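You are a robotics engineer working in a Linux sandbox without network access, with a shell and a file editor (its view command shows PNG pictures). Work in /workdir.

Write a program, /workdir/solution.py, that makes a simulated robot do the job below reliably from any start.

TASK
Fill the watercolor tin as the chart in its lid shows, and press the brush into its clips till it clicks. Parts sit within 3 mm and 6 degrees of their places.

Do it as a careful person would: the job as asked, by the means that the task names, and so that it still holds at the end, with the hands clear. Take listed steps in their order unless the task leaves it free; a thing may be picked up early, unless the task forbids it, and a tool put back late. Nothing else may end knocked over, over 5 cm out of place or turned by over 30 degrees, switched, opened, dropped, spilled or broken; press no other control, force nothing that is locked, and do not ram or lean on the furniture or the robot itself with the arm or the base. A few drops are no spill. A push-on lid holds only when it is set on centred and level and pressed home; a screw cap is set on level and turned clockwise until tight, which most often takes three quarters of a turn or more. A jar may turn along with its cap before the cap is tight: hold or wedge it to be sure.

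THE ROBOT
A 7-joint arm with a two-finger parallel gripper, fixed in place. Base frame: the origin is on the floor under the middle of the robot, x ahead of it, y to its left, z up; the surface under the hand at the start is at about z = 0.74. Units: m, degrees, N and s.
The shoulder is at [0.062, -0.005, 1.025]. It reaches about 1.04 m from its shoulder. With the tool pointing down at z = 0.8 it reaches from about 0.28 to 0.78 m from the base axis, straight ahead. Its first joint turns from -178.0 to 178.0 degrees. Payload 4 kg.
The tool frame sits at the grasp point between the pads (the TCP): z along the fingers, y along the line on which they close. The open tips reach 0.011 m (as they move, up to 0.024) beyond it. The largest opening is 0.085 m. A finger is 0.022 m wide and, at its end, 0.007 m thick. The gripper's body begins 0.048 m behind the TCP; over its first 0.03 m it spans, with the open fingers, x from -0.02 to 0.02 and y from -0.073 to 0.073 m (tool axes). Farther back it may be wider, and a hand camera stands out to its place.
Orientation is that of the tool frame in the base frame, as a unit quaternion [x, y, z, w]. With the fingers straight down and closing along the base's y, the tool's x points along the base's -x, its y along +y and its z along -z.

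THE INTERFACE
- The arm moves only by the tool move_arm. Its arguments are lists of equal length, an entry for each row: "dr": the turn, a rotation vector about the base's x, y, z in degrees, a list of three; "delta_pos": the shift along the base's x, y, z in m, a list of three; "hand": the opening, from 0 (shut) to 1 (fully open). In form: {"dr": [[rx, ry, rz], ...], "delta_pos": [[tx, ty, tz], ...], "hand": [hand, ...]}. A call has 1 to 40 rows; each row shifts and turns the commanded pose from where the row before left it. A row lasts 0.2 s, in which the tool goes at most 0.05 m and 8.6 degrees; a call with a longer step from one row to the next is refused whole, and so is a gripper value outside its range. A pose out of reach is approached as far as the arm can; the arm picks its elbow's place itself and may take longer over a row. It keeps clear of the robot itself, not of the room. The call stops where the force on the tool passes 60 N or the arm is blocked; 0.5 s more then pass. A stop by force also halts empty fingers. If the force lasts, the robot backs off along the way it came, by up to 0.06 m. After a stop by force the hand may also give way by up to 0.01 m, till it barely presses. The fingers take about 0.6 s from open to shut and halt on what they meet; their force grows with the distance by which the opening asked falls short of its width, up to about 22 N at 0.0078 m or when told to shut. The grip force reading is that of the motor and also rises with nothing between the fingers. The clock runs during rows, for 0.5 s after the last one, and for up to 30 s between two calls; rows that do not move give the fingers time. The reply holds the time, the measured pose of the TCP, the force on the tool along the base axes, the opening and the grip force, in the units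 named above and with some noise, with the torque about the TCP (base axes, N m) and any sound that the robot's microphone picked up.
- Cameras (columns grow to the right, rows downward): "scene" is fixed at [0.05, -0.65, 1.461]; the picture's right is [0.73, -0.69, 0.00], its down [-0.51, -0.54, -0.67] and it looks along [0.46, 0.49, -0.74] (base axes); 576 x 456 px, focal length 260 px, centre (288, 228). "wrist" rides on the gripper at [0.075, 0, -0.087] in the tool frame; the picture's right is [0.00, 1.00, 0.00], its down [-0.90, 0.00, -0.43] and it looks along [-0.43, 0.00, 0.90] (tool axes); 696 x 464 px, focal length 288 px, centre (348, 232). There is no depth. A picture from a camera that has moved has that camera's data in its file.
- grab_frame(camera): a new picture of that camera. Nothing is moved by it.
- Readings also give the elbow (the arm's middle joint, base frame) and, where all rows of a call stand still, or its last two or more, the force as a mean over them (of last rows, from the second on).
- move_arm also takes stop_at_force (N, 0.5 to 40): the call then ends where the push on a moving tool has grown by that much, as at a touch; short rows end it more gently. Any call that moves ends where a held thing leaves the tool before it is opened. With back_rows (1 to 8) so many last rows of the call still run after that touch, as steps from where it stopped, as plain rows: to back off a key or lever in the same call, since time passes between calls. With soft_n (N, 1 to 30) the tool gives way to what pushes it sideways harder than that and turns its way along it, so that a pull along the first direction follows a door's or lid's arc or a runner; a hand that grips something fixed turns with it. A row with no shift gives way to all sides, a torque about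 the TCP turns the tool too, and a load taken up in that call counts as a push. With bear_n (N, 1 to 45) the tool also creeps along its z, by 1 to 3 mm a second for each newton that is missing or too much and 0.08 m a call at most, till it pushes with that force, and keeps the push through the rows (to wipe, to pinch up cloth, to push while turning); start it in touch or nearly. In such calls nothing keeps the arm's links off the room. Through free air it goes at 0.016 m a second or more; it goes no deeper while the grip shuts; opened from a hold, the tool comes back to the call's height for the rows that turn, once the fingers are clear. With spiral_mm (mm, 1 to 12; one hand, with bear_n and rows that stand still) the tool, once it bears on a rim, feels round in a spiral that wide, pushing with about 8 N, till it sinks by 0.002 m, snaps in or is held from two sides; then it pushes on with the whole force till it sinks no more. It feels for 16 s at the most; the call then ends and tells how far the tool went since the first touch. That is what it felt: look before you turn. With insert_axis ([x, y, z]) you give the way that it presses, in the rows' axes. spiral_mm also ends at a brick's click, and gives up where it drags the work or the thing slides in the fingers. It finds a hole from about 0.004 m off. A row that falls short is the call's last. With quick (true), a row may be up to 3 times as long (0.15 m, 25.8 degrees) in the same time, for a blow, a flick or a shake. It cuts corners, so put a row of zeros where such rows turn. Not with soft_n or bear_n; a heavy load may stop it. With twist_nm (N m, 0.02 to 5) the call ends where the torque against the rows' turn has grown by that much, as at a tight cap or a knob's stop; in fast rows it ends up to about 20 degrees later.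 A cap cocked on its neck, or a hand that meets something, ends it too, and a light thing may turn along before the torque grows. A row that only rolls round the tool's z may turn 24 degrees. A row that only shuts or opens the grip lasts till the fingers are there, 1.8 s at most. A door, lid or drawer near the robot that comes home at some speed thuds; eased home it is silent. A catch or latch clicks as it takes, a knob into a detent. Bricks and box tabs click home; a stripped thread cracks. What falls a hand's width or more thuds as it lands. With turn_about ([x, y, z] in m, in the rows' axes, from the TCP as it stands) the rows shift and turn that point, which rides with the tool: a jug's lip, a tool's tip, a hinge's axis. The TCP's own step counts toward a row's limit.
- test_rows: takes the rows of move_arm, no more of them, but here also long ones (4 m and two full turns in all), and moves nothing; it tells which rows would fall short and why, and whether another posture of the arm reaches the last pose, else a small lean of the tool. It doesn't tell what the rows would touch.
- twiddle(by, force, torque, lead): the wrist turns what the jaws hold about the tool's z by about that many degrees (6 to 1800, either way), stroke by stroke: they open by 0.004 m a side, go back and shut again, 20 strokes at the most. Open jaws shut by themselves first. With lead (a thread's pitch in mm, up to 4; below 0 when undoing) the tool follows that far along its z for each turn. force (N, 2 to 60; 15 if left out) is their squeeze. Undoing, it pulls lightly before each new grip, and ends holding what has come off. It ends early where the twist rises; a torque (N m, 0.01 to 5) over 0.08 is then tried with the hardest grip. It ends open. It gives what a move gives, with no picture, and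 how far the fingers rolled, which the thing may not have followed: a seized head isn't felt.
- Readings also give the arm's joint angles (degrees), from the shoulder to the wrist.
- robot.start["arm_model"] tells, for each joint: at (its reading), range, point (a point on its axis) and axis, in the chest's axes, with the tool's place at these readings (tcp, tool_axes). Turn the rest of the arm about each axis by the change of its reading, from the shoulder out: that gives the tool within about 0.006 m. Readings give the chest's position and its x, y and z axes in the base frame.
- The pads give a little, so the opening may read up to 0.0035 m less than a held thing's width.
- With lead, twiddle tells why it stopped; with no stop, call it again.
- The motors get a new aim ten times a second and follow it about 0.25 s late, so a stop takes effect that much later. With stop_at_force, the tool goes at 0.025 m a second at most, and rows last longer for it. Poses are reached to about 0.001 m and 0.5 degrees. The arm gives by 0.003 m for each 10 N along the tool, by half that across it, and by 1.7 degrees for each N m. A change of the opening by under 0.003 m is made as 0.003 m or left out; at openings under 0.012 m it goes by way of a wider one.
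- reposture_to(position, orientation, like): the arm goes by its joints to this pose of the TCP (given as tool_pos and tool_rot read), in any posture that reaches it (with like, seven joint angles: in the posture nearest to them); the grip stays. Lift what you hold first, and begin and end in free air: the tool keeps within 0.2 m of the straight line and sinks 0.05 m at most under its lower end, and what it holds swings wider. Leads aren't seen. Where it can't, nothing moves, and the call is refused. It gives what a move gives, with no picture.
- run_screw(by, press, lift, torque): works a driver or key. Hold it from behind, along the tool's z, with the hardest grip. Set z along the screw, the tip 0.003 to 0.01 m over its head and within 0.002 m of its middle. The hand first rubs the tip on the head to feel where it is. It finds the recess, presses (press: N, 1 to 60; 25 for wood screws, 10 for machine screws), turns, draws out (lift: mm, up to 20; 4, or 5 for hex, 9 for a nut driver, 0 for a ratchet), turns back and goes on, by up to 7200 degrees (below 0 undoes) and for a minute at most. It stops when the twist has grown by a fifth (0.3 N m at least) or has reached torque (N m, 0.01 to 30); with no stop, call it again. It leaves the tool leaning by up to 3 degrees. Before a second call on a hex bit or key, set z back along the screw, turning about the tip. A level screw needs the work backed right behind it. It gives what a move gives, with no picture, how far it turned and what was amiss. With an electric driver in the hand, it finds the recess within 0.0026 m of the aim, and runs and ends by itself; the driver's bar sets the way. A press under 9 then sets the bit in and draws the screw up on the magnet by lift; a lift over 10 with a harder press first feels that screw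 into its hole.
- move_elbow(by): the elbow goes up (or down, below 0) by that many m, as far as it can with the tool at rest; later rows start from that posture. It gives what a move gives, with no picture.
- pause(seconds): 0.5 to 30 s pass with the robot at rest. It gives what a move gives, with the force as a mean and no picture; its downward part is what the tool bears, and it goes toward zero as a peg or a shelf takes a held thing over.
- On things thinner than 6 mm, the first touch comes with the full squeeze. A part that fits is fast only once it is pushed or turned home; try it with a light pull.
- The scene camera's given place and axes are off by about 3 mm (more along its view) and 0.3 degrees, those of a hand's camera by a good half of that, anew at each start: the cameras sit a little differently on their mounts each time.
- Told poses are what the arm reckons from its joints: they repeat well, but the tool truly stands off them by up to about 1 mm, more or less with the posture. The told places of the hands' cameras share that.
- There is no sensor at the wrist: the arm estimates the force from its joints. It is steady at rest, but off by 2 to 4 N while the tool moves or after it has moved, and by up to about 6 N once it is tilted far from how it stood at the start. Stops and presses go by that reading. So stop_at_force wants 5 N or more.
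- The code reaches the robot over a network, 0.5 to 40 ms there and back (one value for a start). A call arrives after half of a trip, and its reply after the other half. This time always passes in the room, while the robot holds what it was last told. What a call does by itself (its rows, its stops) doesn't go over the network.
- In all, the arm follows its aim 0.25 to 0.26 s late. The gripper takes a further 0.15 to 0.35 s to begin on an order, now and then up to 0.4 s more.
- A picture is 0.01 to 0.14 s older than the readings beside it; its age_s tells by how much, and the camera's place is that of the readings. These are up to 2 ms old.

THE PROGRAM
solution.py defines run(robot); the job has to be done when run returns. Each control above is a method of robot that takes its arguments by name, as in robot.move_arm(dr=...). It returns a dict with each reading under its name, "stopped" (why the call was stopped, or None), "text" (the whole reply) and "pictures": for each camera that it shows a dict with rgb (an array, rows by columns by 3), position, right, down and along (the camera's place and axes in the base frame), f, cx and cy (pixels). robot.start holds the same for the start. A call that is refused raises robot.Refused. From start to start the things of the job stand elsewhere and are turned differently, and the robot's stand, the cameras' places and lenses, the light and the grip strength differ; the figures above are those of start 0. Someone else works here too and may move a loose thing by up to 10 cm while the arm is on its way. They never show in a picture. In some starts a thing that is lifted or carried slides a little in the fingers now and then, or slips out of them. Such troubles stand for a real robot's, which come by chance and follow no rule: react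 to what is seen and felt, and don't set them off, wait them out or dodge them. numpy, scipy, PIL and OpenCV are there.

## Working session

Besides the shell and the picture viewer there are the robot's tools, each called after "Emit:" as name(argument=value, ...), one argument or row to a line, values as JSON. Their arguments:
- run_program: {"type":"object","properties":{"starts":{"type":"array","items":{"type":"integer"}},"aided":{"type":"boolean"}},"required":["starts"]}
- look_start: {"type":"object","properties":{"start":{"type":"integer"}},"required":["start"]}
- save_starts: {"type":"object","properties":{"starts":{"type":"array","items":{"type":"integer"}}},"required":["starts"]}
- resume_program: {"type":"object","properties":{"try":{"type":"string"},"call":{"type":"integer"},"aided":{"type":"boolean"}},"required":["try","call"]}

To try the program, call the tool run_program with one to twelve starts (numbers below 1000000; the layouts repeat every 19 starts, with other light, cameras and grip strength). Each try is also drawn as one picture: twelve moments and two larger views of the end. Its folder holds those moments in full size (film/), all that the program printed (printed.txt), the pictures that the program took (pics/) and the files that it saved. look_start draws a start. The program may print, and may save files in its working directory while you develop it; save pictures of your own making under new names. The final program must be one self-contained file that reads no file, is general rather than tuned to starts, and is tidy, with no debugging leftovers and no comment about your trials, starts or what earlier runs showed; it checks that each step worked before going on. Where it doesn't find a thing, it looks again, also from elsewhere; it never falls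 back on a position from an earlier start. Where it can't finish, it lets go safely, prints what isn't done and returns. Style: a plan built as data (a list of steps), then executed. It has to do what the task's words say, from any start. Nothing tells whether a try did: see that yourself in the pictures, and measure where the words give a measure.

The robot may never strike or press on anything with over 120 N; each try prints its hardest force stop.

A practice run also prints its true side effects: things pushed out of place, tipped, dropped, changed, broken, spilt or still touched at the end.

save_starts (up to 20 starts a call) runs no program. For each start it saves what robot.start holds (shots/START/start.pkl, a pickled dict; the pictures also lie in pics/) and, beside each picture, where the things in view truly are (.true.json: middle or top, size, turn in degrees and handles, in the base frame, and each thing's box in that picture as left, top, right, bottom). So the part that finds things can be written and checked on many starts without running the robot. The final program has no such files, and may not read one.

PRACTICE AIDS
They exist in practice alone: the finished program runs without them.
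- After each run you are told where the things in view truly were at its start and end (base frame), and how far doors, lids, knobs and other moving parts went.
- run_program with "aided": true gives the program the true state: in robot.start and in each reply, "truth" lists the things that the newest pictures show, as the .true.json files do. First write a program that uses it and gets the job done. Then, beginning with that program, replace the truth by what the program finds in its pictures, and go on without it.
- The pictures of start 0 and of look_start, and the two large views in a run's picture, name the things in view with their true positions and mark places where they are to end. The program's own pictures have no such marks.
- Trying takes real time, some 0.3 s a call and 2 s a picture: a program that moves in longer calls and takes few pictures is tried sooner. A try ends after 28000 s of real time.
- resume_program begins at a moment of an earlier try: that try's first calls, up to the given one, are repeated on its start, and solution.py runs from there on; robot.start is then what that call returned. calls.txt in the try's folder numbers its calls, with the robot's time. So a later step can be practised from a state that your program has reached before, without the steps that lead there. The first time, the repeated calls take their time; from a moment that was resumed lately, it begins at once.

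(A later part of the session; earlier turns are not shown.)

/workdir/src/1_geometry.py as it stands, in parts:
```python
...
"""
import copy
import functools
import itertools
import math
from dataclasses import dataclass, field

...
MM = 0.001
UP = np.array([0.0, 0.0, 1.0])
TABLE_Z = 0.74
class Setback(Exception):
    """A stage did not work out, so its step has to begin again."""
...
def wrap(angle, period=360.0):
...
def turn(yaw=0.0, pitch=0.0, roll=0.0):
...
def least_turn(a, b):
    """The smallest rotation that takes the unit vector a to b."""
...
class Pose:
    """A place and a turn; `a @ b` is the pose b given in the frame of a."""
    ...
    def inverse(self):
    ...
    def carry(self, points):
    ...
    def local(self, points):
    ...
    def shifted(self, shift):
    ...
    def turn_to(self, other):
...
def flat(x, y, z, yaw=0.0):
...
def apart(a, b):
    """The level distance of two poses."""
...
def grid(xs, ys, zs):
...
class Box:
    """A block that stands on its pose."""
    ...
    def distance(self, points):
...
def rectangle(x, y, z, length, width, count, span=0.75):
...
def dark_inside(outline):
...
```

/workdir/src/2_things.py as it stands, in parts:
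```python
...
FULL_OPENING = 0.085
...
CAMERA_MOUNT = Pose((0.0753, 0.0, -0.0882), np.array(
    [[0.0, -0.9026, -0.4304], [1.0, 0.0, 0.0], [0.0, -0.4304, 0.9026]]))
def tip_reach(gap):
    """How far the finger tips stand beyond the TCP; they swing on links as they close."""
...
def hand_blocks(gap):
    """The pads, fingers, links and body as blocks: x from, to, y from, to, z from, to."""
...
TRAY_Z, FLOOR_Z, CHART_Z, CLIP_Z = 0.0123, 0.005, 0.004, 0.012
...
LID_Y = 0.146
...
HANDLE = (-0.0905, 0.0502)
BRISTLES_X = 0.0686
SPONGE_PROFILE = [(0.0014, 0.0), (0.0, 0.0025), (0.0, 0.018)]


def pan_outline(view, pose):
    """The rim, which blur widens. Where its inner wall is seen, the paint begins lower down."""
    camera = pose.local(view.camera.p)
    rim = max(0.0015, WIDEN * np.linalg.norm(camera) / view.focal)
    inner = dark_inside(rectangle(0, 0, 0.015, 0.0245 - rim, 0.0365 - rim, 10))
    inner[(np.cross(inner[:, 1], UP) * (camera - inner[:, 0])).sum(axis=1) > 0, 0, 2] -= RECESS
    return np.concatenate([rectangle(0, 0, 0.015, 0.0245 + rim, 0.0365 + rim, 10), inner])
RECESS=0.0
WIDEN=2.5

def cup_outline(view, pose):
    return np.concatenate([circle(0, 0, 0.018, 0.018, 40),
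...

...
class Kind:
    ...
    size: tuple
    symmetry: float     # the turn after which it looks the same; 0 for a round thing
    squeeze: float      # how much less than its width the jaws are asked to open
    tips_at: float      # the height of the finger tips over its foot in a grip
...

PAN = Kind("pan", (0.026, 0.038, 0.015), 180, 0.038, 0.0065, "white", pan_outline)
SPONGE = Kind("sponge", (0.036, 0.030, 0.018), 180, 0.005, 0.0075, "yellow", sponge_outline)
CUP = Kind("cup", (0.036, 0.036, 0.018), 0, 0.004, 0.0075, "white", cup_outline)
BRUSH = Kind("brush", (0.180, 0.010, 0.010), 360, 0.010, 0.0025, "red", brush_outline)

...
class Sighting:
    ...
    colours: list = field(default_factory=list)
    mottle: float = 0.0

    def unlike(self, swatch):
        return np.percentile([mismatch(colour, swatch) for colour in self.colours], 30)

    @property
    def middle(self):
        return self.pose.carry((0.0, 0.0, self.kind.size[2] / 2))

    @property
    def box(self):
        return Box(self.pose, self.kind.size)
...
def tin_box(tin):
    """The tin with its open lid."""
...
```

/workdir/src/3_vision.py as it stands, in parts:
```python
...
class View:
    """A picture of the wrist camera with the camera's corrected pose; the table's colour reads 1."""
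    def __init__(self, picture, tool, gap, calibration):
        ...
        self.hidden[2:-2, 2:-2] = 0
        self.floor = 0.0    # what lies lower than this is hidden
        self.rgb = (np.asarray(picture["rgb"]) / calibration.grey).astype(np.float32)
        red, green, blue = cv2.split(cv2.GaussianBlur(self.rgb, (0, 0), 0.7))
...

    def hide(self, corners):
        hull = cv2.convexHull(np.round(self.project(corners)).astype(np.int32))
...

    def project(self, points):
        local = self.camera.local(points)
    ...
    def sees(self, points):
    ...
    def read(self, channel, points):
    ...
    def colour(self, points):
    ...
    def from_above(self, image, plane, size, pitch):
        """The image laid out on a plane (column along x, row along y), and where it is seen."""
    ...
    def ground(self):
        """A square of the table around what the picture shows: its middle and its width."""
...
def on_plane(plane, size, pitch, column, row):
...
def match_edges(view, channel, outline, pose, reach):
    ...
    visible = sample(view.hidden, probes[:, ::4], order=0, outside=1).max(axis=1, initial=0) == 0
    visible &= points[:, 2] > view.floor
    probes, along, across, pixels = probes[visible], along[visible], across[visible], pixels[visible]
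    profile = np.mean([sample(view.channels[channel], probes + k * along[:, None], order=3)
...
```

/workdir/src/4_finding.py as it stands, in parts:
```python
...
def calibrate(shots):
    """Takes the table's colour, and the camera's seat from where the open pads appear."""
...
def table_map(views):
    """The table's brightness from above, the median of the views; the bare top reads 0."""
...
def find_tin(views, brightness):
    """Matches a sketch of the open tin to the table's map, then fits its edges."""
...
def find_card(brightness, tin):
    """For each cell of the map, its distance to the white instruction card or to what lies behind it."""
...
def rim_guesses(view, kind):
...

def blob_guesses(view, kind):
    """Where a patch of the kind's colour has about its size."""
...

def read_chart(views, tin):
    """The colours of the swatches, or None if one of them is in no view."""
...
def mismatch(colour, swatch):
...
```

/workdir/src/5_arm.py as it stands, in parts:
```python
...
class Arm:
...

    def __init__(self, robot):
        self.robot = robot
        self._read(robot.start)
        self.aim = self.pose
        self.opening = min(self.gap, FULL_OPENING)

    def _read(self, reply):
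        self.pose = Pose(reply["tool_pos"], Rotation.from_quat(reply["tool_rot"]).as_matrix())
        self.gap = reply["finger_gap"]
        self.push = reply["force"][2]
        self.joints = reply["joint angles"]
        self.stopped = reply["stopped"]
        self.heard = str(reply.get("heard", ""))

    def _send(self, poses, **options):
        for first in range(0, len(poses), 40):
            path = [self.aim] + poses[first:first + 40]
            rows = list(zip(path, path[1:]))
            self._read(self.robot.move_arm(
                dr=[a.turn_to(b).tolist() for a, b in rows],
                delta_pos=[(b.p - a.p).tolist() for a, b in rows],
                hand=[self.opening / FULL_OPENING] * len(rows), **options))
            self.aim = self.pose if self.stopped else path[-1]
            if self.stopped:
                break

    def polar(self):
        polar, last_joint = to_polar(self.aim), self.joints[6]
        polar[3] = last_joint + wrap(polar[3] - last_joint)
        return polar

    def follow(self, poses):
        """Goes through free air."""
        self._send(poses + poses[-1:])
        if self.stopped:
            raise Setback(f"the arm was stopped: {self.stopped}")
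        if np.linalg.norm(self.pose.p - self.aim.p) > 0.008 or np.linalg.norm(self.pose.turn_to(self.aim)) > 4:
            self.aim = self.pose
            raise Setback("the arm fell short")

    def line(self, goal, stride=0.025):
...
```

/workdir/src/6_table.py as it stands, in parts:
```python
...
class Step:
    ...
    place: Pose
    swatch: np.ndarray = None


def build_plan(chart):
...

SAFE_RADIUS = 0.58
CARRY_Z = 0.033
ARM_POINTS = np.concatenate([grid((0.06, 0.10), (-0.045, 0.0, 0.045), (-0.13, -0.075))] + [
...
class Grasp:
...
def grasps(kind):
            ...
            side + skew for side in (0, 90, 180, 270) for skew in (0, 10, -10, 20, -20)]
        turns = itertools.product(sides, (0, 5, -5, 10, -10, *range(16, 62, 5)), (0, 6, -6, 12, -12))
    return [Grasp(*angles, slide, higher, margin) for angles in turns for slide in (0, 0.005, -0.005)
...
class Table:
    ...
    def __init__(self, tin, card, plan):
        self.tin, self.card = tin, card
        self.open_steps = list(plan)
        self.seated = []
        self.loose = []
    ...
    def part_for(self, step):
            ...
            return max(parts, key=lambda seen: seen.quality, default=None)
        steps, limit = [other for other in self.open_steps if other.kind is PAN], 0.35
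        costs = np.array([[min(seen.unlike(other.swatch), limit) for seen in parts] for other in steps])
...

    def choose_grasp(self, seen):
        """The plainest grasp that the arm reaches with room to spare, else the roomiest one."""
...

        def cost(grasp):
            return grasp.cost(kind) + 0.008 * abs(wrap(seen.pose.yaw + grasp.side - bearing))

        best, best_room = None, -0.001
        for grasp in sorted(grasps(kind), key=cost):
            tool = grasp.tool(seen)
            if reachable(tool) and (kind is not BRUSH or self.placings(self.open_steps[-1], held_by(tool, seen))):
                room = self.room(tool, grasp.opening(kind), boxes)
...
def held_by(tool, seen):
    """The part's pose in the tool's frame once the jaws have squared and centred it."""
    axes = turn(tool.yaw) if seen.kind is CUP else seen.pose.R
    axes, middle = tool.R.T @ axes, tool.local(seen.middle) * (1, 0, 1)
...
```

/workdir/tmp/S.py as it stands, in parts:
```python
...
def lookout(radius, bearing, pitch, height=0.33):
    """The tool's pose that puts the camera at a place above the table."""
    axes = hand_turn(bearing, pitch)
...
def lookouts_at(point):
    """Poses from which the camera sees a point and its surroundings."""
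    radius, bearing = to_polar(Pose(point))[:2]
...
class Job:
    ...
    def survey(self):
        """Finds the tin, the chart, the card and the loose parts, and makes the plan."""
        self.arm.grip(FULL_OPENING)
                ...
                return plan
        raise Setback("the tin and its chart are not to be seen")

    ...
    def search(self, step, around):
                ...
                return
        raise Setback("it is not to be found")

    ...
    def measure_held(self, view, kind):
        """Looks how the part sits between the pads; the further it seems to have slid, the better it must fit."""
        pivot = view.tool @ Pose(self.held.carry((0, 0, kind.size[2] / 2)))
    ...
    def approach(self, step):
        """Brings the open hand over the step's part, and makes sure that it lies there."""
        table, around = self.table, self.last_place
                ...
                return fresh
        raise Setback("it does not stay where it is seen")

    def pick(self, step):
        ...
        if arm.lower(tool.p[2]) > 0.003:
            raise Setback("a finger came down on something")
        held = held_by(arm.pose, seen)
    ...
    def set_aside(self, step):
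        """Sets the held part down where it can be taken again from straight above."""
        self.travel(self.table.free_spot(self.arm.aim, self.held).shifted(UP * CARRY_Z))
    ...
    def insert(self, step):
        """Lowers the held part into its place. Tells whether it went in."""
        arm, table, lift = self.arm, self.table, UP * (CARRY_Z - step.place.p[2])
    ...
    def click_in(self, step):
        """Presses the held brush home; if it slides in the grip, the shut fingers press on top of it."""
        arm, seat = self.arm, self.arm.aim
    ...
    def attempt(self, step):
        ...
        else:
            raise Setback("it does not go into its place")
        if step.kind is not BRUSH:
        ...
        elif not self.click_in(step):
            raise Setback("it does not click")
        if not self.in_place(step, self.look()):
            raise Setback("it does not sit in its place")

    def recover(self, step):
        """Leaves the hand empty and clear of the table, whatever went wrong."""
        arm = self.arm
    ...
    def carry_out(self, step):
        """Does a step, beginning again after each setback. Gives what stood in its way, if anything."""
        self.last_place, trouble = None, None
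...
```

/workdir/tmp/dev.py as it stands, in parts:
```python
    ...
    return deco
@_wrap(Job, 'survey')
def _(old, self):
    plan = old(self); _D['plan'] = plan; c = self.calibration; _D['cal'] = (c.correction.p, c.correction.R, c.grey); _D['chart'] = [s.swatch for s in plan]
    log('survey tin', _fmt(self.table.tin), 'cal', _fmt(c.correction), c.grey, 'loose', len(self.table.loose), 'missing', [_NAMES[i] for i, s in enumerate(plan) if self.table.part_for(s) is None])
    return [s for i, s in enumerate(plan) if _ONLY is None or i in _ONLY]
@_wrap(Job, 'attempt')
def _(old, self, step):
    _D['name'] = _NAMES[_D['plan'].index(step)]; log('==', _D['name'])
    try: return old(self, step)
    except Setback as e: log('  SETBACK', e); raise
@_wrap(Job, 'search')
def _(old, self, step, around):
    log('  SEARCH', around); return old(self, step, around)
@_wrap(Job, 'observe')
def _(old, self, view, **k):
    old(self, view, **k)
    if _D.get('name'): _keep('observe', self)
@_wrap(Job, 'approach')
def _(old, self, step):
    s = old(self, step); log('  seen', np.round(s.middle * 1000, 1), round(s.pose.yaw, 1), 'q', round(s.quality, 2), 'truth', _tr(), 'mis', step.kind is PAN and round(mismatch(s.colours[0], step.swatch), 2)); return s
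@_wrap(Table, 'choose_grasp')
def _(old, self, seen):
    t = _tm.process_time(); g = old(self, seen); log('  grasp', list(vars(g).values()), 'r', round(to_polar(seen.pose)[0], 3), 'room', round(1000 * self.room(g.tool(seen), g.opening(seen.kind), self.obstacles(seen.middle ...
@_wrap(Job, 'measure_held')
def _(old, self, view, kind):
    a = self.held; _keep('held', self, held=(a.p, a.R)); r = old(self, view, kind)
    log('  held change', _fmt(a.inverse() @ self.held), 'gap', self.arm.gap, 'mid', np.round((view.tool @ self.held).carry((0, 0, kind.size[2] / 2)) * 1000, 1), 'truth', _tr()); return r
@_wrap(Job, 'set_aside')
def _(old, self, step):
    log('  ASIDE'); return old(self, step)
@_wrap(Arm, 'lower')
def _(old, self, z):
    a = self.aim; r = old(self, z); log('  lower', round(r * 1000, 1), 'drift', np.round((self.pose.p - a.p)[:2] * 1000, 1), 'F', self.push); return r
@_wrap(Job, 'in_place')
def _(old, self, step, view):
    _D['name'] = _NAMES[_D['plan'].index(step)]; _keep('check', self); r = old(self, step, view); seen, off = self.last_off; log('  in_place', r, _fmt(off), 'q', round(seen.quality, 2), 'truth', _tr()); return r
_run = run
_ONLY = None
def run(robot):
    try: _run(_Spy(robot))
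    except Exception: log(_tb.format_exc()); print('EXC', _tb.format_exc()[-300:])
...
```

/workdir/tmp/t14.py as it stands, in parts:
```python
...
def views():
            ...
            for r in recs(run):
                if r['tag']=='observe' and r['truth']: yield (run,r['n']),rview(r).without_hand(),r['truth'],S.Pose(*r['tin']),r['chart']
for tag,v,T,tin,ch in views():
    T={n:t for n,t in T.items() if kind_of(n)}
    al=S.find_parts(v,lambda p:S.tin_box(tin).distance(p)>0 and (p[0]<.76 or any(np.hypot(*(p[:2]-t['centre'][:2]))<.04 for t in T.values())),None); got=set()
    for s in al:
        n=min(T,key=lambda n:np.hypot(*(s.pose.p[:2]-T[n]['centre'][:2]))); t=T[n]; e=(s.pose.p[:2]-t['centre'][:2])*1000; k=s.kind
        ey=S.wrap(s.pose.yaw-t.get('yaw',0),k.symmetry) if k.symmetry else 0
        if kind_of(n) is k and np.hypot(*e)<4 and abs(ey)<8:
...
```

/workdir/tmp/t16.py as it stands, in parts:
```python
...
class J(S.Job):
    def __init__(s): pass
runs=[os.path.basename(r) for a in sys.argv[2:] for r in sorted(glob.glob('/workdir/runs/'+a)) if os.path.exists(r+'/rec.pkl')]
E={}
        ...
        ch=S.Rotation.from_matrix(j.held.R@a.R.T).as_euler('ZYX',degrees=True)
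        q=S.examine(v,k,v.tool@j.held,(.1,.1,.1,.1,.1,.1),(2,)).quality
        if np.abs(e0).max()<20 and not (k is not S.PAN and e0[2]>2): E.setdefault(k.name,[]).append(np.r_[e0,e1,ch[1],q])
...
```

```bash
cd /workdir/tmp && python3 - <<'E'
from ed import *
# ---- things
cut('2_things.py','def pan_outline','def cup_outline','''def pan_outline(view, pose):
    """Both edges of the white rim, which blur widens."""
    rim = max(0.0015, 2.5 * np.linalg.norm(view.camera.p - pose.p) / view.focal)
    return np.concatenate([rectangle(0, 0, 0.015, 0.0245 + rim, 0.0365 + rim, 10),
                           dark_inside(rectangle(0, 0, 0.015, 0.0245 - rim, 0.0365 - rim, 10))])


''')
sub('2_things.py',('(0.0014, 0.0), (0.0, 0.0025)','(0.0018, 0.0), (0.0, 0.003)'),('180, 0.005, 0.0075, "yellow"','180, 0.007, 0.0075, "yellow"'),
('''    symmetry: float     # the turn after which it looks the same; 0 for a round thing
''',''),('0.015), 180, ','0.015), '),('0.018), 180, ','0.018), '),('0.018), 0, ','0.018), '),('0.010), 360, ','0.010), '),
('''    @property
    def box(self):''','''    @property
    def raised(self):
        return self.kind is not BRUSH and self.pose.p[2] > TABLE_Z + 0.0035 or self.pose.tilt > 8

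    @property
    def box(self):'''))
sub('2_things.py',('''    @property
    def raised(self):
        return self.kind is not BRUSH and self.pose.p[2] > TABLE_Z + 0.0035 or self.pose.tilt > 8

''',''),('    mottle: float = 0.0\n','    mottle: float = 0.0\n    stray: bool = False     # it lies on the tin, not on the table\n'))
# ---- vision
cut('3_vision.py','    def hide(self','    def project','''    def without(self, bodies):
        """The same view with some convex bodies, each given by its corners, blanked out."""
        view = copy.copy(self)
        view.hidden = self.hidden.copy()
        for corners in bodies:
            hull = cv2.convexHull(np.round(self.project(corners)).astype(np.int32))
            cv2.fillConvexPoly(view.hidden, hull, 1)
            cv2.polylines(view.hidden, [hull], True, 1, 5)
        return view

    def without_hand(self):
        return self.without(self.tool.carry(grid(block[:2], block[2:4], block[4:]))
                            for block in hand_blocks(self.gap))

    def moved(self, motion):
        view = copy.copy(self)
        view.camera = motion @ self.camera
        return view

''')
sub('3_vision.py',('        self.floor = 0.0    # what lies lower than this is hidden\n',''),('    visible &= points[:, 2] > view.floor\n',''))
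s=open('/workdir/src/3_vision.py').read().rstrip('\n')+'\n'; open('/workdir/src/3_vision.py','w').write(s)
# ---- finding
cut('4_finding.py','def blob_guesses','def read_chart','''def patches(view, mask, z):
    """The patches of a mask laid out at a height: middle, long and short side in mm, and turn."""
    middle, width = view.ground()
    plane, size = flat(middle[0], middle[1], z), (int(width / MM),) * 2
    laid, seen = view.from_above(mask.astype(np.float32), plane, size, MM)
    _, labels, stats, _ = cv2.connectedComponentsWithStats(((laid > 0.5) & seen).astype(np.uint8), connectivity=4)
    for label, (left, top, across, down, area) in enumerate(stats):
        if label and 200 < area < 4000:
            cells = np.argwhere(labels[top:top + down, left:left + across] == label)[:, ::-1] + (left, top)
            cell, sides, yaw = cv2.minAreaRect(cells.astype(np.float32))
            x, y, _ = on_plane(plane, size, MM, *cell)
            yield x, y, max(sides), min(sides), yaw + 90 * (sides[1] > sides[0])


def sponge_guesses(view):
    """Where a yellow patch has about the sponge's size."""
    return [flat(x, y, TABLE_Z, yaw + k) for level in (0.09, 0.25)
            for x, y, long, short, yaw in patches(view, view.channels["yellow"] > level, TABLE_Z + 0.012)
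            if 32 < long < 65 and 26 < short < 55 for k in range(0, 180, 30)]


def brush_guesses(view):
    """Where a red patch is long and thin. On its rest the brush lies raised."""
    z, handle = TABLE_Z + 0.014, Pose((-np.mean(HANDLE), 0, -0.005))
    return [flat(x, y, z, yaw + flip) @ handle for level in (0.09, 0.25)
            for x, y, long, short, yaw in patches(view, view.channels["red"] > level, z)
            if 120 < long < 195 and 5 < short < 18 for flip in (0, 180)]


def paint_guesses(view):
    """Where an even patch has about the size of a pan's paint; this needs no dark ground."""
    smooth = cv2.GaussianBlur(view.rgb, (0, 0), 0.8)
    rough = cv2.morphologyEx(smooth, cv2.MORPH_GRADIENT, np.ones((3, 3))).mean(axis=2)
    return [flat(x, y, TABLE_Z, yaw + 90) for level in (2, 4)
            for x, y, long, short, yaw in patches(view, rough < level * np.median(rough), TABLE_Z + 0.015)
            if 24 < long < 42 and 13 < short < 28]


GUESSERS = {PAN: lambda view: rim_guesses(view, PAN), CUP: lambda view: rim_guesses(view, CUP),
            SPONGE: sponge_guesses, BRUSH: brush_guesses}


def examine(views, kind, guess, spread, reaches=(4, 3, 2, 2)):
    """Fits a part near a guess and takes its colour."""
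    pose, quality = fit(views, kind.channel, kind.outline, guess, spread, reaches)
    top = pose.carry(grid(np.linspace(-0.008, 0.008, 5), np.linspace(-0.013, 0.013, 7), [kind.size[2]]))
    views = [view for view in views if view.sees(top).all()] or views
    return Sighting(kind, pose, quality, [view.colour(top) for view in views],
                    min(np.std(view.read("white", top)) for view in views))


def plausible(views, seen):
    """A pan is filled with even paint, and a brush has brown bristles at its tip."""
    if seen.kind is PAN:
        return seen.quality > 0.4 and seen.mottle < 0.11
    if seen.kind is BRUSH:
        bristles = seen.pose.carry(grid(np.linspace(0.070, 0.082, 7), [0], [0.005]))
        return seen.quality > 0.6 and max(np.median(view.read("yellow", bristles)) for view in views) > 0.1
    return seen.quality > 0.55


def distinct(sightings):
    """The best sighting of each spot."""
    kept = []
    for seen in sorted(sightings, key=lambda s: -s.quality):
        if all(apart(seen.pose, other.pose) > 0.02 for other in kept):
            kept.append(seen)
    return kept


def find_parts(view, wanted):
    """The parts that lie on the table at the spots for which `wanted` holds."""
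    sightings = [examine([view], kind, guess, (3, 3, 0.7, 0.5, 0.5, 8))
                 for kind, guesser in GUESSERS.items() for guess in guesser(view) if wanted(guess.p)]
    return distinct([seen for seen in sightings if plausible([view], seen)])


def find_strays(views, kind, wanted):
    """The parts of a kind that may lie raised and askew; several views together tell how."""
    sightings, tried = [], []
    for view in views:
        lowered = view.moved(Pose(-UP * TRAY_Z))
        for guess in GUESSERS[kind](lowered) + (paint_guesses(lowered) if kind is PAN else []):
            guess = guess.shifted(UP * TRAY_Z)
            ray = view.camera.p - guess.carry((0, 0, kind.size[2]))
            for rise in (-0.008, 0.0, 0.008):
                start = guess.shifted(ray * rise / ray[2])
                if wanted(start.p) and all(np.linalg.norm(start.p - other.p) > 0.003
                                           or np.linalg.norm(start.turn_to(other)) > 8 for other in tried):
                    tried.append(start)
                    sightings.append(examine(views, kind, start, (4, 4, 4, 10, 10, 10), (7, 5, 4, 3, 2, 2)))
    return distinct([replace(seen, stray=True) for seen in sightings
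                     if plausible(views, seen) and wanted(seen.pose.p) and seen.pose.p[2] > TABLE_Z + 0.002])


''')
sub('1_geometry.py',('import dataclass, field','import dataclass, field, replace'),('import copy\n','import contextlib\nimport copy\n'))
# ---- arm
cut('5_arm.py','    def __init__(self, robot)','    def polar(self)','''    def __init__(self, robot):
        self.robot = robot
        self.heard = ""
        self._read(robot.start)
        self.aim = self.pose
        self.opening = min(self.gap, FULL_OPENING)

    def _read(self, reply):
        self.pose = Pose(reply["tool_pos"], Rotation.from_quat(reply["tool_rot"]).as_matrix())
        self.gap = reply["finger_gap"]
        self.holds = self.gap > 0.004 and reply["grasp_force"] > 0.7
        self.push = reply["force"][2]
        self.joints = reply["joint angles"]
        self.stopped = reply["stopped"]
        self.heard += str(reply.get("heard") or "")

    def _order(self, control, goal, **arguments):
        try:
            self._read(control(**arguments))
        except self.robot.Refused as refusal:
            raise Setback(f"the robot refused: {refusal}") from refusal
        self.aim = self.pose if self.stopped else goal

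    def _send(self, poses, **options):
        for first in range(0, len(poses), 40):
            path = [self.aim] + poses[first:first + 40]
            rows = list(zip(path, path[1:]))
            self._order(self.robot.move_arm, path[-1],
                        dr=[a.turn_to(b).tolist() for a, b in rows],
                        delta_pos=[(b.p - a.p).tolist() for a, b in rows],
                        hand=[self.opening / FULL_OPENING] * len(rows), **options)
            if self.stopped:
                break

    def reposture(self, goal):
        """Goes to a pose with the elbow up and all joints far from their limits."""
        _, bearing, _, twist, *_ = to_polar(goal).tolist()
        self._order(self.robot.reposture_to, goal, position=goal.p.tolist(),
                    orientation=Rotation.from_matrix(goal.R).as_quat().tolist(),
                    like=[bearing, 20.0, 0.0, 100.0, 0.0, 55.0, twist])

''')
# ---- table
sub('6_table.py',('(0, 6, -6, 12, -12))','(0, 6, -6))'),
('''        def cost(grasp):
            return grasp.cost(kind) + 0.008 * abs(wrap(seen.pose.yaw + grasp.side - bearing))
''','''        @functools.cache
        def side_cost(side):
            slope = math.degrees(abs(turn(seen.pose.yaw + side)[:, 1] @ seen.pose.R[:, 2]))
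            return 0.008 * abs(wrap(seen.pose.yaw + side - bearing)) + 0.7 * max(slope - 5, 0)
'''),('sorted(grasps(kind), key=cost)','sorted(grasps(kind), key=lambda way: way.cost(kind) + side_cost(way.side))'),
('def choose_grasp(self, seen):','def choose_grasp(self, step, seen):'),('self.placings(self.open_steps[-1], held_by','self.placings(step, held_by'),
('''        self.tin, self.card = tin, card
        self.open_steps = list(plan)
''','''        self.tin, self.card, self.plan = tin, card, plan
'''),('[other for other in self.open_steps if other.kind is PAN], 0.35','[other for other in self.plan if other.kind is PAN and other not in self.seated], MISMATCH_LIMIT'),
('SAFE_RADIUS = 0.58\n','MISMATCH_LIMIT = 0.35\nSAFE_RADIUS = 0.58\n'),
('axes = turn(tool.yaw) if seen.kind is CUP else seen.pose.R','axes = least_turn(UP, seen.pose.R[:, 2]).as_matrix() @ turn(tool.yaw) if seen.kind is CUP else seen.pose.R'))
E
cat > ../src/7_job.py <<'E'


# ---------------------------------------------------------------- doing the job

HOVER = 0.07
ATTEMPTS = 5
ROUNDS = 2
SLIDES = [(x, 0, 0) for x in (0, 3, -3, 6, -6)] + [(0, 4, 0), (0, 0, 10), (0, 0, -10)]
NUDGES = [(0, 0), (0, 0), (1.2, 0), (-1.2, 0), (0, 1.2), (0, -1.2)]
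SURVEY = ([(0.46, bearing, 5) for bearing in (48, 16, -16, -48)]
          + [(0.56, bearing, 22) for bearing in (-44, -15, 15, 44)]
          + [(0.62, bearing, 42) for bearing in (48, 24, 0, -24, -48)])


def lookout(radius, bearing, pitch, height=0.33):
    """The tool's pose that puts the camera at a place above the table."""
    axes = hand_turn(bearing, pitch)
    camera = from_polar((radius, bearing, TABLE_Z + height, 0.0, 0.0, 0.0))
    return Pose(camera.p - axes @ CAMERA_MOUNT.p, axes)


def lookouts_at(point):
    """Poses from which the camera sees a point and its surroundings."""
    radius, bearing = to_polar(Pose(point))[:2]
    stand = float(np.clip(radius - 0.03, 0.4, 0.62))
    pitch = float(np.clip(14 + math.degrees(math.atan2(radius - stand, 0.27)), 0, 45))
    return [lookout(stand, bearing + side, pitch, 0.27) for side in (0, 12, -12)]


class Job:
    def __init__(self, robot):
        self.arm = Arm(robot)
        self.calibration = self.table = None
        self.held = None            # the held part's pose in the tool's frame
        self.last_places = {}       # for each step, where its part was last known to be

    # -- looking

    def look(self):
        return View(*self.arm.picture(), self.calibration)

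    def travel(self, goal):
        stride = 0.045 if self.held is None else 0.025
        self.arm.follow(self.table.route(self.arm.polar(), goal, stride))

    def look_from(self, pose):
        if self.held is None:
            self.arm.opening = FULL_OPENING
        self.travel(pose)
        return self.look().without_hand()

    def survey(self):
        """Finds the tin, the chart, the card and the loose parts, and makes the plan."""
        self.arm.grip(FULL_OPENING)
        shots = []
        for height in (0.33, 0.37):
            with contextlib.suppress(Setback):
                self.arm.reposture(lookout(*SURVEY[0], height))
            for stop in SURVEY:
                with contextlib.suppress(Setback):
                    self.arm.follow(swing([self.arm.polar(), to_polar(lookout(*stop, height))], 0.045))
                shots.append(self.arm.picture())
            self.calibration = calibrate(shots)
            views = [View(*shot, self.calibration).without_hand() for shot in shots]
            brightness = table_map(views)
            tin, quality = find_tin(views, brightness)
            chart = read_chart(views, tin)
            if quality > 0.45 and chart is not None:
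                self.table = Table(flat(*tin.p[:2], TABLE_Z, tin.yaw), find_card(brightness, tin), build_plan(chart))
                for view in views:
                    self.observe(view)
                return self.table.plan
        raise Setback("the tin and its chart are not to be seen")

    def observe(self, view):
        """Notes the loose parts that a view shows on the table."""
        table, tin = self.table, tin_box(self.table.tin)
        table.note(find_parts(view, lambda point: tin.distance(point) > 0 and table.card_room(point) > 0.01
                              and to_polar(Pose(point))[0] < 1.0))

    def measure_tin(self, view, covers=()):
        """The tin as this very view shows it, so that the camera's errors cancel; None if it does not."""
        view = view.without(box.corners(0.001) for box in [*self.table.seated_boxes(), *covers])
        tin, quality = fit([view], "white", tin_outline, self.table.tin, (3, 3, 1, 0.3, 0.3, 1), (8, 5, 3, 2, 2))
        return tin if quality > 0.4 else None

    def matched(self, views, covers=()):
        """The views that show the tin, each moved so that they agree on where it is."""
        tins = [self.measure_tin(view, covers) for view in views]
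        return [view.moved(self.table.tin @ tin.inverse()) for view, tin in zip(views, tins) if tin is not None]

    def survey_tin(self):
        """Looks at the tray and the lid from several sides, and finds the tin anew in case it was moved."""
        table = self.table
        views = [self.look_from(pose) for y in (0, LID_Y) for pose in lookouts_at(table.tin.carry((0, y, 0)))]
        bare = [view.without(box.corners(0.001) for box in table.seated_boxes()) for view in views]
        tin, quality = find_tin(views, table_map(views))
        tin, quality = fit(bare, "white", tin_outline, tin, (3, 3, 1, 0.2, 0.2, 1))
        if quality > 0.4:
            table.tin = flat(*tin.p[:2], TABLE_Z, tin.yaw)
        return self.matched(views)

    def search_tin(self, step):
        table, views = self.table, self.survey_tin()
        for view in views:
            self.observe(view)
        tin, seated = tin_box(table.tin), [box.pose for box in table.seated_boxes()]
        table.note(seen for seen in find_strays(views, step.kind, lambda point: tin.distance(point) < 0.025 and all(
            np.linalg.norm(point - pose.p) > 0.011 for pose in seated))
            if step.kind is not PAN or seen.unlike(step.swatch) < MISMATCH_LIMIT)

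    def search(self, step):
        """Looks for a step's part: where it was last, on the tin, and then all over the table."""
        table, place = self.table, self.last_places.get(step)
        places = [None] + [lookout(*stop) for stop in SURVEY]
        if place is not None:
            nearby = lookouts_at(place)
            places[1 if tin_box(table.tin).distance(place * (1, 1, 0)) < 0.03 else 0:0] = nearby
        for pose in places:
            if pose is None:
                self.search_tin(step)
            else:
                self.observe(self.look_from(pose))
            if table.part_for(step) is not None:
                return
        raise Setback("it is not to be found")

    def measure_held(self, view, kind):
        """Looks how the part sits between the pads; the further it seems to have slid, the better it must fit."""
        self.check_grip()
        pivot = view.tool @ Pose(self.held.carry((0, 0, kind.size[2] / 2)))
        taken = view.tool @ self.held
        spread = np.r_[np.abs(self.held.R.T) @ (1.2, 0.3, 1.6), np.abs(self.held.R.T) @ (0.4, 1.5, 0.8)]

        def merit(seen):
            slid = pivot.local(seen.middle) / (1.5 * MM, 1.5 * MM, 3 * MM)
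            return seen.quality - min(0.01 * (slid @ slid + np.sum((taken.turn_to(seen.pose) / 3) ** 2)), 0.2)

        slides = [Pose((x * MM, 0, z * MM), turn(pitch=pitch)) for x, z, pitch in SLIDES]
        best = max((examine([view], kind, pivot @ slide @ pivot.inverse() @ taken, spread, (6, 4, 3, 2))
                    for slide in slides), key=merit)
        if best.quality > 0.4:
            self.held = view.tool.inverse() @ best.pose

    def in_place(self, step, views):
        """Whether the views show the step's part down in its place."""
        kind, place = step.kind, self.table.tin @ step.place

        def above_tray(view, pose):
            edges = kind.outline(view, pose)
            return edges[edges[:, 0, 2] > TRAY_Z - FLOOR_Z + 0.002]

        seen = examine(views, replace(kind, outline=above_tray), place, (2, 2, 3, 4, 4, 4))
        off, middle = place.inverse() @ seen.pose, place.local(seen.middle) - UP * kind.size[2] / 2
        return (seen.quality > 0.4 and np.linalg.norm(middle[:2]) < 0.0025 and abs(middle[2]) < 0.0025
                and off.tilt < 6.5 and (kind is CUP or abs(off.yaw) < 6)
                and (kind is not PAN or seen.unlike(step.swatch) < MISMATCH_LIMIT))

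    # -- handling

    def check_grip(self):
        if not self.arm.holds:
            raise Setback("it is not between the fingers")

    def approach(self, step):
        """Brings the open hand over the step's part, and makes sure that it lies there."""
        table = self.table
        for _ in range(5):
            if table.part_for(step) is None:
                self.search(step)
            seen = table.part_for(step)
            self.last_places[step] = seen.middle
            grasp = table.choose_grasp(step, seen)
            self.arm.opening = max(grasp.opening(step.kind), 0.056)
            self.travel(grasp.tool(seen).shifted(UP * HOVER))
            if seen.stray:
                return seen
            self.observe(self.look().without_hand())
            table.forget(seen)
            fresh = table.part_for(step)
            if fresh is not None and apart(fresh.pose, seen.pose) < 0.01:
                return fresh
        raise Setback("it does not stay where it is seen")

    def pick(self, step):
        arm, kind = self.arm, step.kind
        seen = self.approach(step)
        grasp = self.table.choose_grasp(step, seen)
        self.table.forget(seen)
        tool = grasp.tool(seen)
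        arm.opening = grasp.opening(kind)
        self.travel(tool.shifted(UP * HOVER))
        arm.settle(tool.shifted(UP * 0.025), 0.0006)
        if arm.lower(tool.p[2]) > 0.003:
            raise Setback("a finger came down on something")
        held = held_by(arm.pose, seen)
        arm.grip(float(np.abs(held.R[1]) @ kind.size) - kind.squeeze)
        self.check_grip()
        self.held = held
        arm.rise(max(TABLE_Z + CARRY_Z - seen.pose.p[2], 0.02))

    def release(self, step):
        arm = self.arm
        width = max(arm.gap, float(np.abs(self.held.R[1]) @ step.kind.size))
        self.last_places[step], self.held = (arm.pose @ self.held).p, None
        arm.grip(width + 0.007)
        arm.rise(HOVER)

    def set_aside(self, step):
        """Sets the held part down where it can be taken again from straight above."""
        self.travel(self.table.free_spot(self.arm.aim, self.held).shifted(UP * CARRY_Z))
        self.measure_held(self.look(), step.kind)
        part = self.arm.pose @ self.held
        spot = flat(part.p[0], part.p[1], TABLE_Z, part.yaw)
        goal = spot @ self.held.inverse()
        self.arm.line(goal.shifted(UP * 0.02))
        self.arm.lower(goal.p[2] - 0.0005)
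        self.release(step)
        self.table.note([Sighting(step.kind, spot, colours=[step.swatch] if step.kind is PAN else [])])

    def insert(self, step):
        """Lowers the held part into its place. Tells whether it went in."""
        arm, table, lift = self.arm, self.table, UP * (CARRY_Z - step.place.p[2])
        place = table.placings(step, self.held)[0]
        self.travel((table.tin @ place @ self.held.inverse()).shifted(lift))
        for x, y in NUDGES:
            view = self.look()
            self.measure_held(view, step.kind)
            if not table.placings(step, self.held):
                return False
            tin = self.measure_tin(view.without_hand(), [Box(view.tool @ self.held, step.kind.size)])
            if tin is None:
                self.survey_tin()
                return False
            goal = tin @ place @ Pose((x * MM, y * MM, 0)) @ self.held.inverse()
            arm.settle(goal.shifted(lift))
            if arm.lower(goal.p[2]) < 0.004:
                return True
            arm.line(goal.shifted(lift))
        return False

    def check_seat(self, step):
        """Looks at the released part from above and from the other row."""
        table = self.table
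        views = [self.look().without_hand()]
        self.travel(self.arm.aim.shifted(table.tin.R @ (0.0, -1.8 * step.place.p[1], 0.0)))
        views = self.matched(views + [self.look().without_hand()], [Box(table.tin @ step.place, step.kind.size)])
        if not (views and self.in_place(step, views)):
            raise Setback("it does not sit in its place")

    @property
    def clicked(self):
        return "snap" in self.arm.heard or "click" in self.arm.heard

    def press_till_click(self, most_n):
        arm, rest = self.arm, self.arm.push
        for _ in range(14):
            if self.clicked or arm.push - rest > most_n:
                break
            arm.press(0.0015)

    def click_in(self, step):
        """Presses the held brush home; if it slides in the grip, the shut fingers press on top of it."""
        arm, seat = self.arm, self.arm.aim
        self.press_till_click(16)
        arm.press(arm.aim.p[2] - seat.p[2])
        self.release(step)
        if not self.clicked:
            arm.grip(0.0)
            arm.line(seat.shifted(UP * 0.025))
            arm.lower(TABLE_Z + CLIP_Z + BRUSH.size[2] + tip_reach(0.0) - 0.003)
            self.press_till_click(30)
            arm.line(seat.shifted(UP * HOVER))
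        if not self.clicked:
            raise Setback("it does not click")

    def attempt(self, step):
        for _ in range(3):
            self.pick(step)
            self.arm.heard = ""
            if self.table.placings(step, self.held) and self.insert(step):
                break
            self.set_aside(step)
        else:
            raise Setback("it does not go into its place")
        if step.kind is BRUSH:
            self.click_in(step)
        else:
            self.release(step)
            self.check_seat(step)

    def recover(self, step):
        """Leaves the hand empty and clear of the table, whatever went wrong."""
        arm = self.arm
        with contextlib.suppress(Setback):
            if self.held is not None and arm.holds:
                arm.rise(max(TABLE_Z + CARRY_Z - (arm.pose @ self.held).p[2], 0.0))
                self.set_aside(step)
        with contextlib.suppress(Setback):
            if self.held is not None:
                self.last_places[step], self.held = (arm.pose @ self.held).p, None
                if arm.holds:
                    arm.lower(arm.pose.p[2] - (self.last_places[step][2] - TABLE_Z))
            arm.grip(arm.gap + 0.007)
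            arm.rise(max(TABLE_Z + 0.1 - arm.pose.p[2], 0.0))
        if abs(arm.joints[2]) > 50:
            home = lookout(0.46, to_polar(arm.pose)[1], 5)
            with contextlib.suppress(Setback):
                self.travel(home)
            with contextlib.suppress(Setback):
                arm.reposture(home)

    def carry_out(self, step):
        """Does a step, beginning again after each setback."""
        for _ in range(ATTEMPTS):
            try:
                self.attempt(step)
            except Setback as setback:
                step.trouble = str(setback)
                self.recover(step)
            else:
                self.table.seated.append(step)
                return

    def inspect(self):
        """Checks all wells once more. The brush is left as it is: it has clicked or it has not."""
        table, views = self.table, self.survey_tin()
        for step in table.plan:
            if views and step.kind is not BRUSH and self.in_place(step, views) != (step in table.seated):
                if step in table.seated:
                    table.seated.remove(step)
                    step.trouble = "it does not sit in its place"
                else:
                    table.seated.append(step)

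    def execute(self, plan):
        """Fills the wells and mends what an inspection finds amiss, then does the same with the brush as well."""
        for steps in (plan[:-1], plan):
            for _ in range(ROUNDS):
                for step in steps:
                    if step not in self.table.seated:
                        self.carry_out(step)
                with contextlib.suppress(Setback):
                    self.inspect()
                if all(step in self.table.seated for step in steps):
                    break
        return [step for step in plan if step not in self.table.seated]


def run(robot):
    job = Job(robot)
    try:
        plan = job.survey()
    except Setback as setback:
        print(f"Nothing is done: {setback}.")
        return
    for step in job.execute(plan):
        print(f"Not done: {step.name}; {step.trouble}.")
E
python3 - <<'E'
from ed import *
sub('6_table.py',('    swatch: np.ndarray = None\n','    swatch: np.ndarray = None\n    trouble: str = ""\n'))
s=open('dev.py').read()
i=s.index("@_wrap(Job, 'survey')")
s=s[:i]+'''@_wrap(Job, 'survey')
def _(old, self):
    plan = old(self); _D['plan'] = plan; c = self.calibration; _D['cal'] = (c.correction.p, c.correction.R, c.grey); _D['chart'] = [s.swatch for s in plan]
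    log('survey tin', _fmt(self.table.tin), 'cal', _fmt(c.correction), c.grey, 'loose', len(self.table.loose), 'missing', [_NAMES[i] for i, s in enumerate(plan) if self.table.part_for(s) is None])
    return [s for i, s in enumerate(plan) if _ONLY is None or i in _ONLY]
@_wrap(Job, 'attempt')
def _(old, self, step):
    _D['name'] = _NAMES[_D['plan'].index(step)]; log('==', _D['name'])
    try: return old(self, step)
    except Setback as e: log('  SETBACK', e); raise
@_wrap(Job, 'search')
def _(old, self, step):
    log('  SEARCH', self.last_places.get(step)); return old(self, step)
@_wrap(Job, 'look')
def _(old, self):
    v = old(self); _keep(_D.get('tag') or _ins.stack()[2].function, self, held=self.held and (self.held.p, self.held.R)); return v
@_wrap(Job, 'survey_tin')
def _(old, self):
    _D['tag'] = 'tin%d' % _D['n']
    try: r = old(self)
    finally: _D['tag'] = None
    log('  survey_tin', _fmt(self.table.tin), len(r)); _D['views'] = r; return r
@_wrap(Job, 'search_tin')
def _(old, self, step):
    t0 = _tm.process_time(); old(self, step); s = self.table.part_for(step); t = _D['truth'].get(_D['name'])
    ok = s is not None and t and np.linalg.norm(s.middle - t['centre']) < 0.004
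    log('  STRAY', 'ok' if ok else 'BAD', s and (np.round(s.middle * 1000, 1), round(s.pose.yaw), round(s.pose.tilt), round(s.quality, 2), s.stray), 'truth', t and (t['centre'], t['yaw'], t['tilt']), 'cpu', round(_tm.process_time() - t0))
    if _DROP and not ok and t:
        k = step.kind; c = np.array(t['centre'])
        L = [examine(_D['views'], k, Pose(c, turn(t['yaw'], a, b)) @ Pose((0, 0, -k.size[2] / 2)), (2, 2, 2, 6, 6, 4)) for a, b in ([(0, 0)] if k is BRUSH else [(t['tilt'] * math.cos(u), t['tilt'] * math.sin(u)) for u in np.arange(8) * np.pi / 4])]
        b = max(L, key=lambda s: s.quality); b.stray = True; log('  CHEAT q', round(b.quality, 2), round(b.pose.tilt), round(b.mottle, 2))
        if s: self.table.forget(s)
        b.colours = [step.swatch] * 9; self.table.note([b])
@_wrap(Job, 'insert')
def _(old, self, step):
    if _DROP and _D.setdefault('drops', []).count(step) < _DROP:
        _D['drops'].append(step); g = _D.setdefault('rng', np.random.default_rng(int(self.table.tin.p[1] * 1e5) % 1000)); tb = self.table
        for _ in range(50):
            xy = (g.uniform(-.15, .15), g.uniform(-.08, .21)) if g.random() < .6 else step.place.p[:2] + g.normal(0, .015, 2)
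            goal = tb.tin @ flat(*xy, CARRY_Z, tb.placings(step, self.held)[0].yaw + g.normal(0, 15)) @ self.held.inverse()
            if reachable(goal) and to_polar(goal)[0] > .27: break
        self.travel(goal); self.arm.grip(self.arm.gap + .015); raise Setback('injected drop')
    return old(self, step)
@_wrap(Job, 'measure_tin')
def _(old, self, view, covers=()):
    r = old(self, view, covers); _D.setdefault('tq', []).append(round(_D['q'], 2))
    if r is None: log('  TIN LOST', _D['q'])
    return r
_fit, _examine = fit, examine
def fit(*a, **k):
    r = _fit(*a, **k); _D['q'] = r[1]; return r
def examine(*a, **k):
    _D['seen'] = _examine(*a, **k); return _D['seen']
@_wrap(Job, 'approach')
def _(old, self, step):
    s = old(self, step); log('  seen', np.round(s.middle * 1000, 1), round(s.pose.yaw, 1), 'q', round(s.quality, 2), 'truth', _tr(), 'mis', step.kind is PAN and round(mismatch(s.colours[0], step.swatch), 2)); return s
@_wrap(Table, 'choose_grasp')
def _(old, self, step, seen):
    t = _tm.process_time(); g = old(self, step, seen); log('  grasp', list(vars(g).values()), 'r', round(to_polar(seen.pose)[0], 3), 'room', round(1000 * self.room(g.tool(seen), g.opening(seen.kind), self.obstacles(seen.middle, seen)), 1), 'cpu', round(_tm.process_time() - t, 1)); return g
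@_wrap(Job, 'measure_held')
def _(old, self, view, kind):
    a = self.held; _D['rec'][-1]['tag'] = 'held'; r = old(self, view, kind)
    log('  held change', _fmt(a.inverse() @ self.held), 'gap', self.arm.gap, 'mid', np.round((view.tool @ self.held).carry((0, 0, kind.size[2] / 2)) * 1000, 1), 'truth', _tr()); return r
@_wrap(Job, 'set_aside')
def _(old, self, step):
    log('  ASIDE'); return old(self, step)
@_wrap(Arm, 'lower')
def _(old, self, z):
    a = self.aim; r = old(self, z); log('  lower', round(r * 1000, 1), 'drift', np.round((self.pose.p - a.p)[:2] * 1000, 1), 'F', self.push); return r
@_wrap(Job, 'in_place')
def _(old, self, step, views):
    _D['name'] = _NAMES[_D['plan'].index(step)]; r = old(self, step, views); seen = _D['seen']; t = _D['truth'].get(_D['name'])
    log('  in_place', len(views), step.kind.name, r, _fmt((self.table.tin @ step.place).inverse() @ seen.pose), 'q', round(seen.quality, 2), 'mis', round(seen.unlike(step.swatch), 2) if step.kind is PAN else 0, 'truth', t and (t['centre'], t['yaw'], t['tilt']), _D['name'][:6]); return r
import inspect as _ins
_run = run
_ONLY = None
_DROP = 0
def run(robot):
    try: _run(_Spy(robot))
    except Exception: log(_tb.format_exc()); print('EXC', _tb.format_exc()[-300:])
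    log('END cpu', round(_tm.process_time()), 'tin q', np.percentile(_D.get('tq', [0]), [0, 5, 50]))
    _pk.dump(dict(rec=_D['rec'], cal=_D.get('cal'), chart=_D.get('chart')), open('rec.pkl', 'wb'))
'''
s=s.replace("_ins.stack()[2].function","_ins.currentframe().f_back.f_back.f_code.co_name")
open('dev.py','w').write(s)
s=open('t14.py').read().replace(",None); got","); got").replace("S.wrap(s.pose.yaw-t.get('yaw',0),k.symmetry) if k.symmetry else 0","S.wrap(s.pose.yaw-t.get('yaw',0),360 if k is S.BRUSH else 180) if k is not S.CUP else 0").replace("r['tag']=='observe'","r['tag'] in ('observe','approach','look_from')"); open('t14.py','w').write(s)
s=open('t16.py').read().replace("S.examine(v,","S.examine([v],").replace("def __init__(s): pass","def __init__(s): pass\n    def check_grip(s): pass"); open('t16.py','w').write(s)
E
python3 t14.py old 009_start0 010_start19 010_start22; cd ..; ./build.sh '_DROP=1'
```

```text
(7, 2) BAD pan red watercolor pan [-2.  6.] 0 0.88 0.04 [1.5  0.37 0.13]
('010_start19', 36) BAD brush watercolor brush [ 3. -9.] 0 0.73 0.34 [0.53 0.75 0.72]
368
1490 solution.py
```

Emit:
run_program(
  starts=[20,25],
  aided=true,
)

```text
start 20: the program ran to its end; ended at 6169 s after 3436 calls; force stops 4, the hardest at 70 N; side effects: none; picture: runs/011_start20/film.png
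truly, at the start (base frame, m): watercolor tin middle [0.585, -0.05, 0.75], turned -90.0 degrees; teal watercolor pan middle [0.428, 0.098, 0.747], turned -166.0 degrees; red watercolor pan middle [0.726, 0.149, 0.747], turned -120.0 degrees; black watercolor pan middle [0.751, 0.359, 0.747], turned 147.0 degrees; yellow watercolor pan middle [0.592, 0.259, 0.747], turned 65.0 degrees; pink watercolor pan middle [0.543, 0.472, 0.747], turned 168.0 degrees; brown watercolor pan middle [0.397, 0.009, 0.747], turned 35.0 degrees; green watercolor pan middle [0.46, -0.178, 0.747], turned 44.0 degrees; white watercolor pan middle [0.566, -0.446, 0.747], turned 173.0 degrees; purple watercolor pan middle [0.464, -0.256, 0.747], turned -50.0 degrees; orange watercolor pan middle [0.67, -0.252, 0.747], turned -136.0 degrees; grey watercolor pan middle [0.566, -0.24, 0.747], turned -33.0 degrees; blue watercolor pan middle [0.563, -0.386, 0.747], turned 130.0 degrees; small mixing cup middle [0.756, -0.241, 0.749], turned -17.0 degrees; yellow lifting sponge middle [0.739, 0.218, 0.749], turned 115.0 degrees; watercolor brush middle [0.715, -0.379, 0.754], turned -105.0 degrees
truly, at the end (base frame, m): watercolor tin middle [0.608, -0.062, 0.75], turned -88.0 degrees; teal watercolor pan middle [0.705, 0.022, 0.762], turned -77.0 degrees; red watercolor pan middle [0.648, -0.048, 0.753], turned -87.0 degrees; black watercolor pan middle [0.569, -0.121, 0.753], turned 92.0 degrees; yellow watercolor pan middle [0.646, 0.023, 0.753], turned 92.0 degrees; pink watercolor pan middle [0.65, -0.082, 0.753], turned -88.0 degrees; brown watercolor pan middle [0.566, -0.051, 0.753], turned -88.0 degrees; green watercolor pan middle [0.565, -0.015, 0.753], turned 92.0 degrees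; white watercolor pan middle [0.644, 0.058, 0.753], turned 92.0 degrees; purple watercolor pan middle [0.397, -0.336, 0.747], turned -64.0 degrees; orange watercolor pan middle [0.647, -0.012, 0.753], turned 92.0 degrees; grey watercolor pan middle [0.568, -0.085, 0.753], turned -88.0 degrees; blue watercolor pan middle [0.562, 0.054, 0.753], turned 92.0 degrees; small mixing cup middle [0.653, -0.171, 0.754], turned -168.0 degrees; yellow lifting sponge middle [0.571, -0.175, 0.754], turned 92.0 degrees; watercolor brush middle [0.62, -0.02, 0.757], turned -88.0 degrees
Not done: pan 6 of the hinge row; there is no room to set it down.
Not done: pan 2 of the front row; there is no room to set it down.
Not done: the brush; the hand finds no room at it.

start 25: the program ran to its end; ended at 5513 s after 4646 calls; force stops 2, the hardest at 62 N; side effects: none; picture: runs/011_start25/film.png
truly, at the start (base frame, m): watercolor tin middle [0.6, 0.067, 0.75], turned -81.0 degrees; teal watercolor pan middle [0.668, 0.365, 0.747], turned 37.0 degrees; red watercolor pan middle [0.73, 0.455, 0.747], turned 52.0 degrees; black watercolor pan middle [0.561, 0.281, 0.747], turned 67.0 degrees; yellow watercolor pan middle [0.608, 0.603, 0.747], turned -51.0 degrees; pink watercolor pan middle [0.666, 0.452, 0.747], turned -25.0 degrees; brown watercolor pan middle [0.719, 0.3, 0.747], turned 160.0 degrees; green watercolor pan middle [0.46, 0.074, 0.747], turned -56.0 degrees; white watercolor pan middle [0.417, -0.06, 0.747], turned -164.0 degrees; purple watercolor pan middle [0.611, -0.396, 0.747], turned 52.0 degrees; orange watercolor pan middle [0.675, -0.317, 0.747], turned 41.0 degrees; grey watercolor pan middle [0.466, -0.153, 0.747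], turned -176.0 degrees; blue watercolor pan middle [0.544, -0.206, 0.747], turned 87.0 degrees; small mixing cup middle [0.53, -0.286, 0.749], turned -59.0 degrees; yellow lifting sponge middle [0.509, 0.508, 0.749], turned 33.0 degrees; watercolor brush middle [0.754, -0.194, 0.754], turned -106.0 degrees
truly, at the end (base frame, m): watercolor tin middle [0.657, 0.087, 0.75], turned -76.0 degrees; teal watercolor pan middle [0.597, 0.158, 0.753], turned 104.0 degrees; red watercolor pan middle [0.694, 0.11, 0.753], turned -76.0 degrees; black watercolor pan middle [0.632, 0.022, 0.753], turned 104.0 degrees; yellow watercolor pan middle [0.677, 0.178, 0.753], turned -76.0 degrees; pink watercolor pan middle [0.702, 0.076, 0.753], turned -76.0 degrees; brown watercolor pan middle [0.614, 0.09, 0.753], turned 104.0 degrees; green watercolor pan middle [0.606, 0.124, 0.753], turned 104.0 degrees; white watercolor pan middle [0.669, 0.212, 0.753], turned 104.0 degrees; purple watercolor pan middle [0.711, 0.042, 0.753], turned -76.0 degrees; orange watercolor pan middle [0.661, -0.132, 0.747], turned -12.0 degrees; grey watercolor pan middle [0.623, 0.056, 0.753], turned 104.0 degrees; blue watercolor pan middle [0.589, 0.192, 0.753], turned -76.0 degrees; small mixing cup middle [0.724, -0.01, 0.754], turned 167.0 degrees; yellow lifting sponge middle [0.644, -0.03, 0.754], turned -76.0 degrees; watercolor brush middle [0.65, 0.117, 0.757], turned -76.0 degrees
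Not done: pan 3 of the hinge row; it does not stay where it is seen.
```

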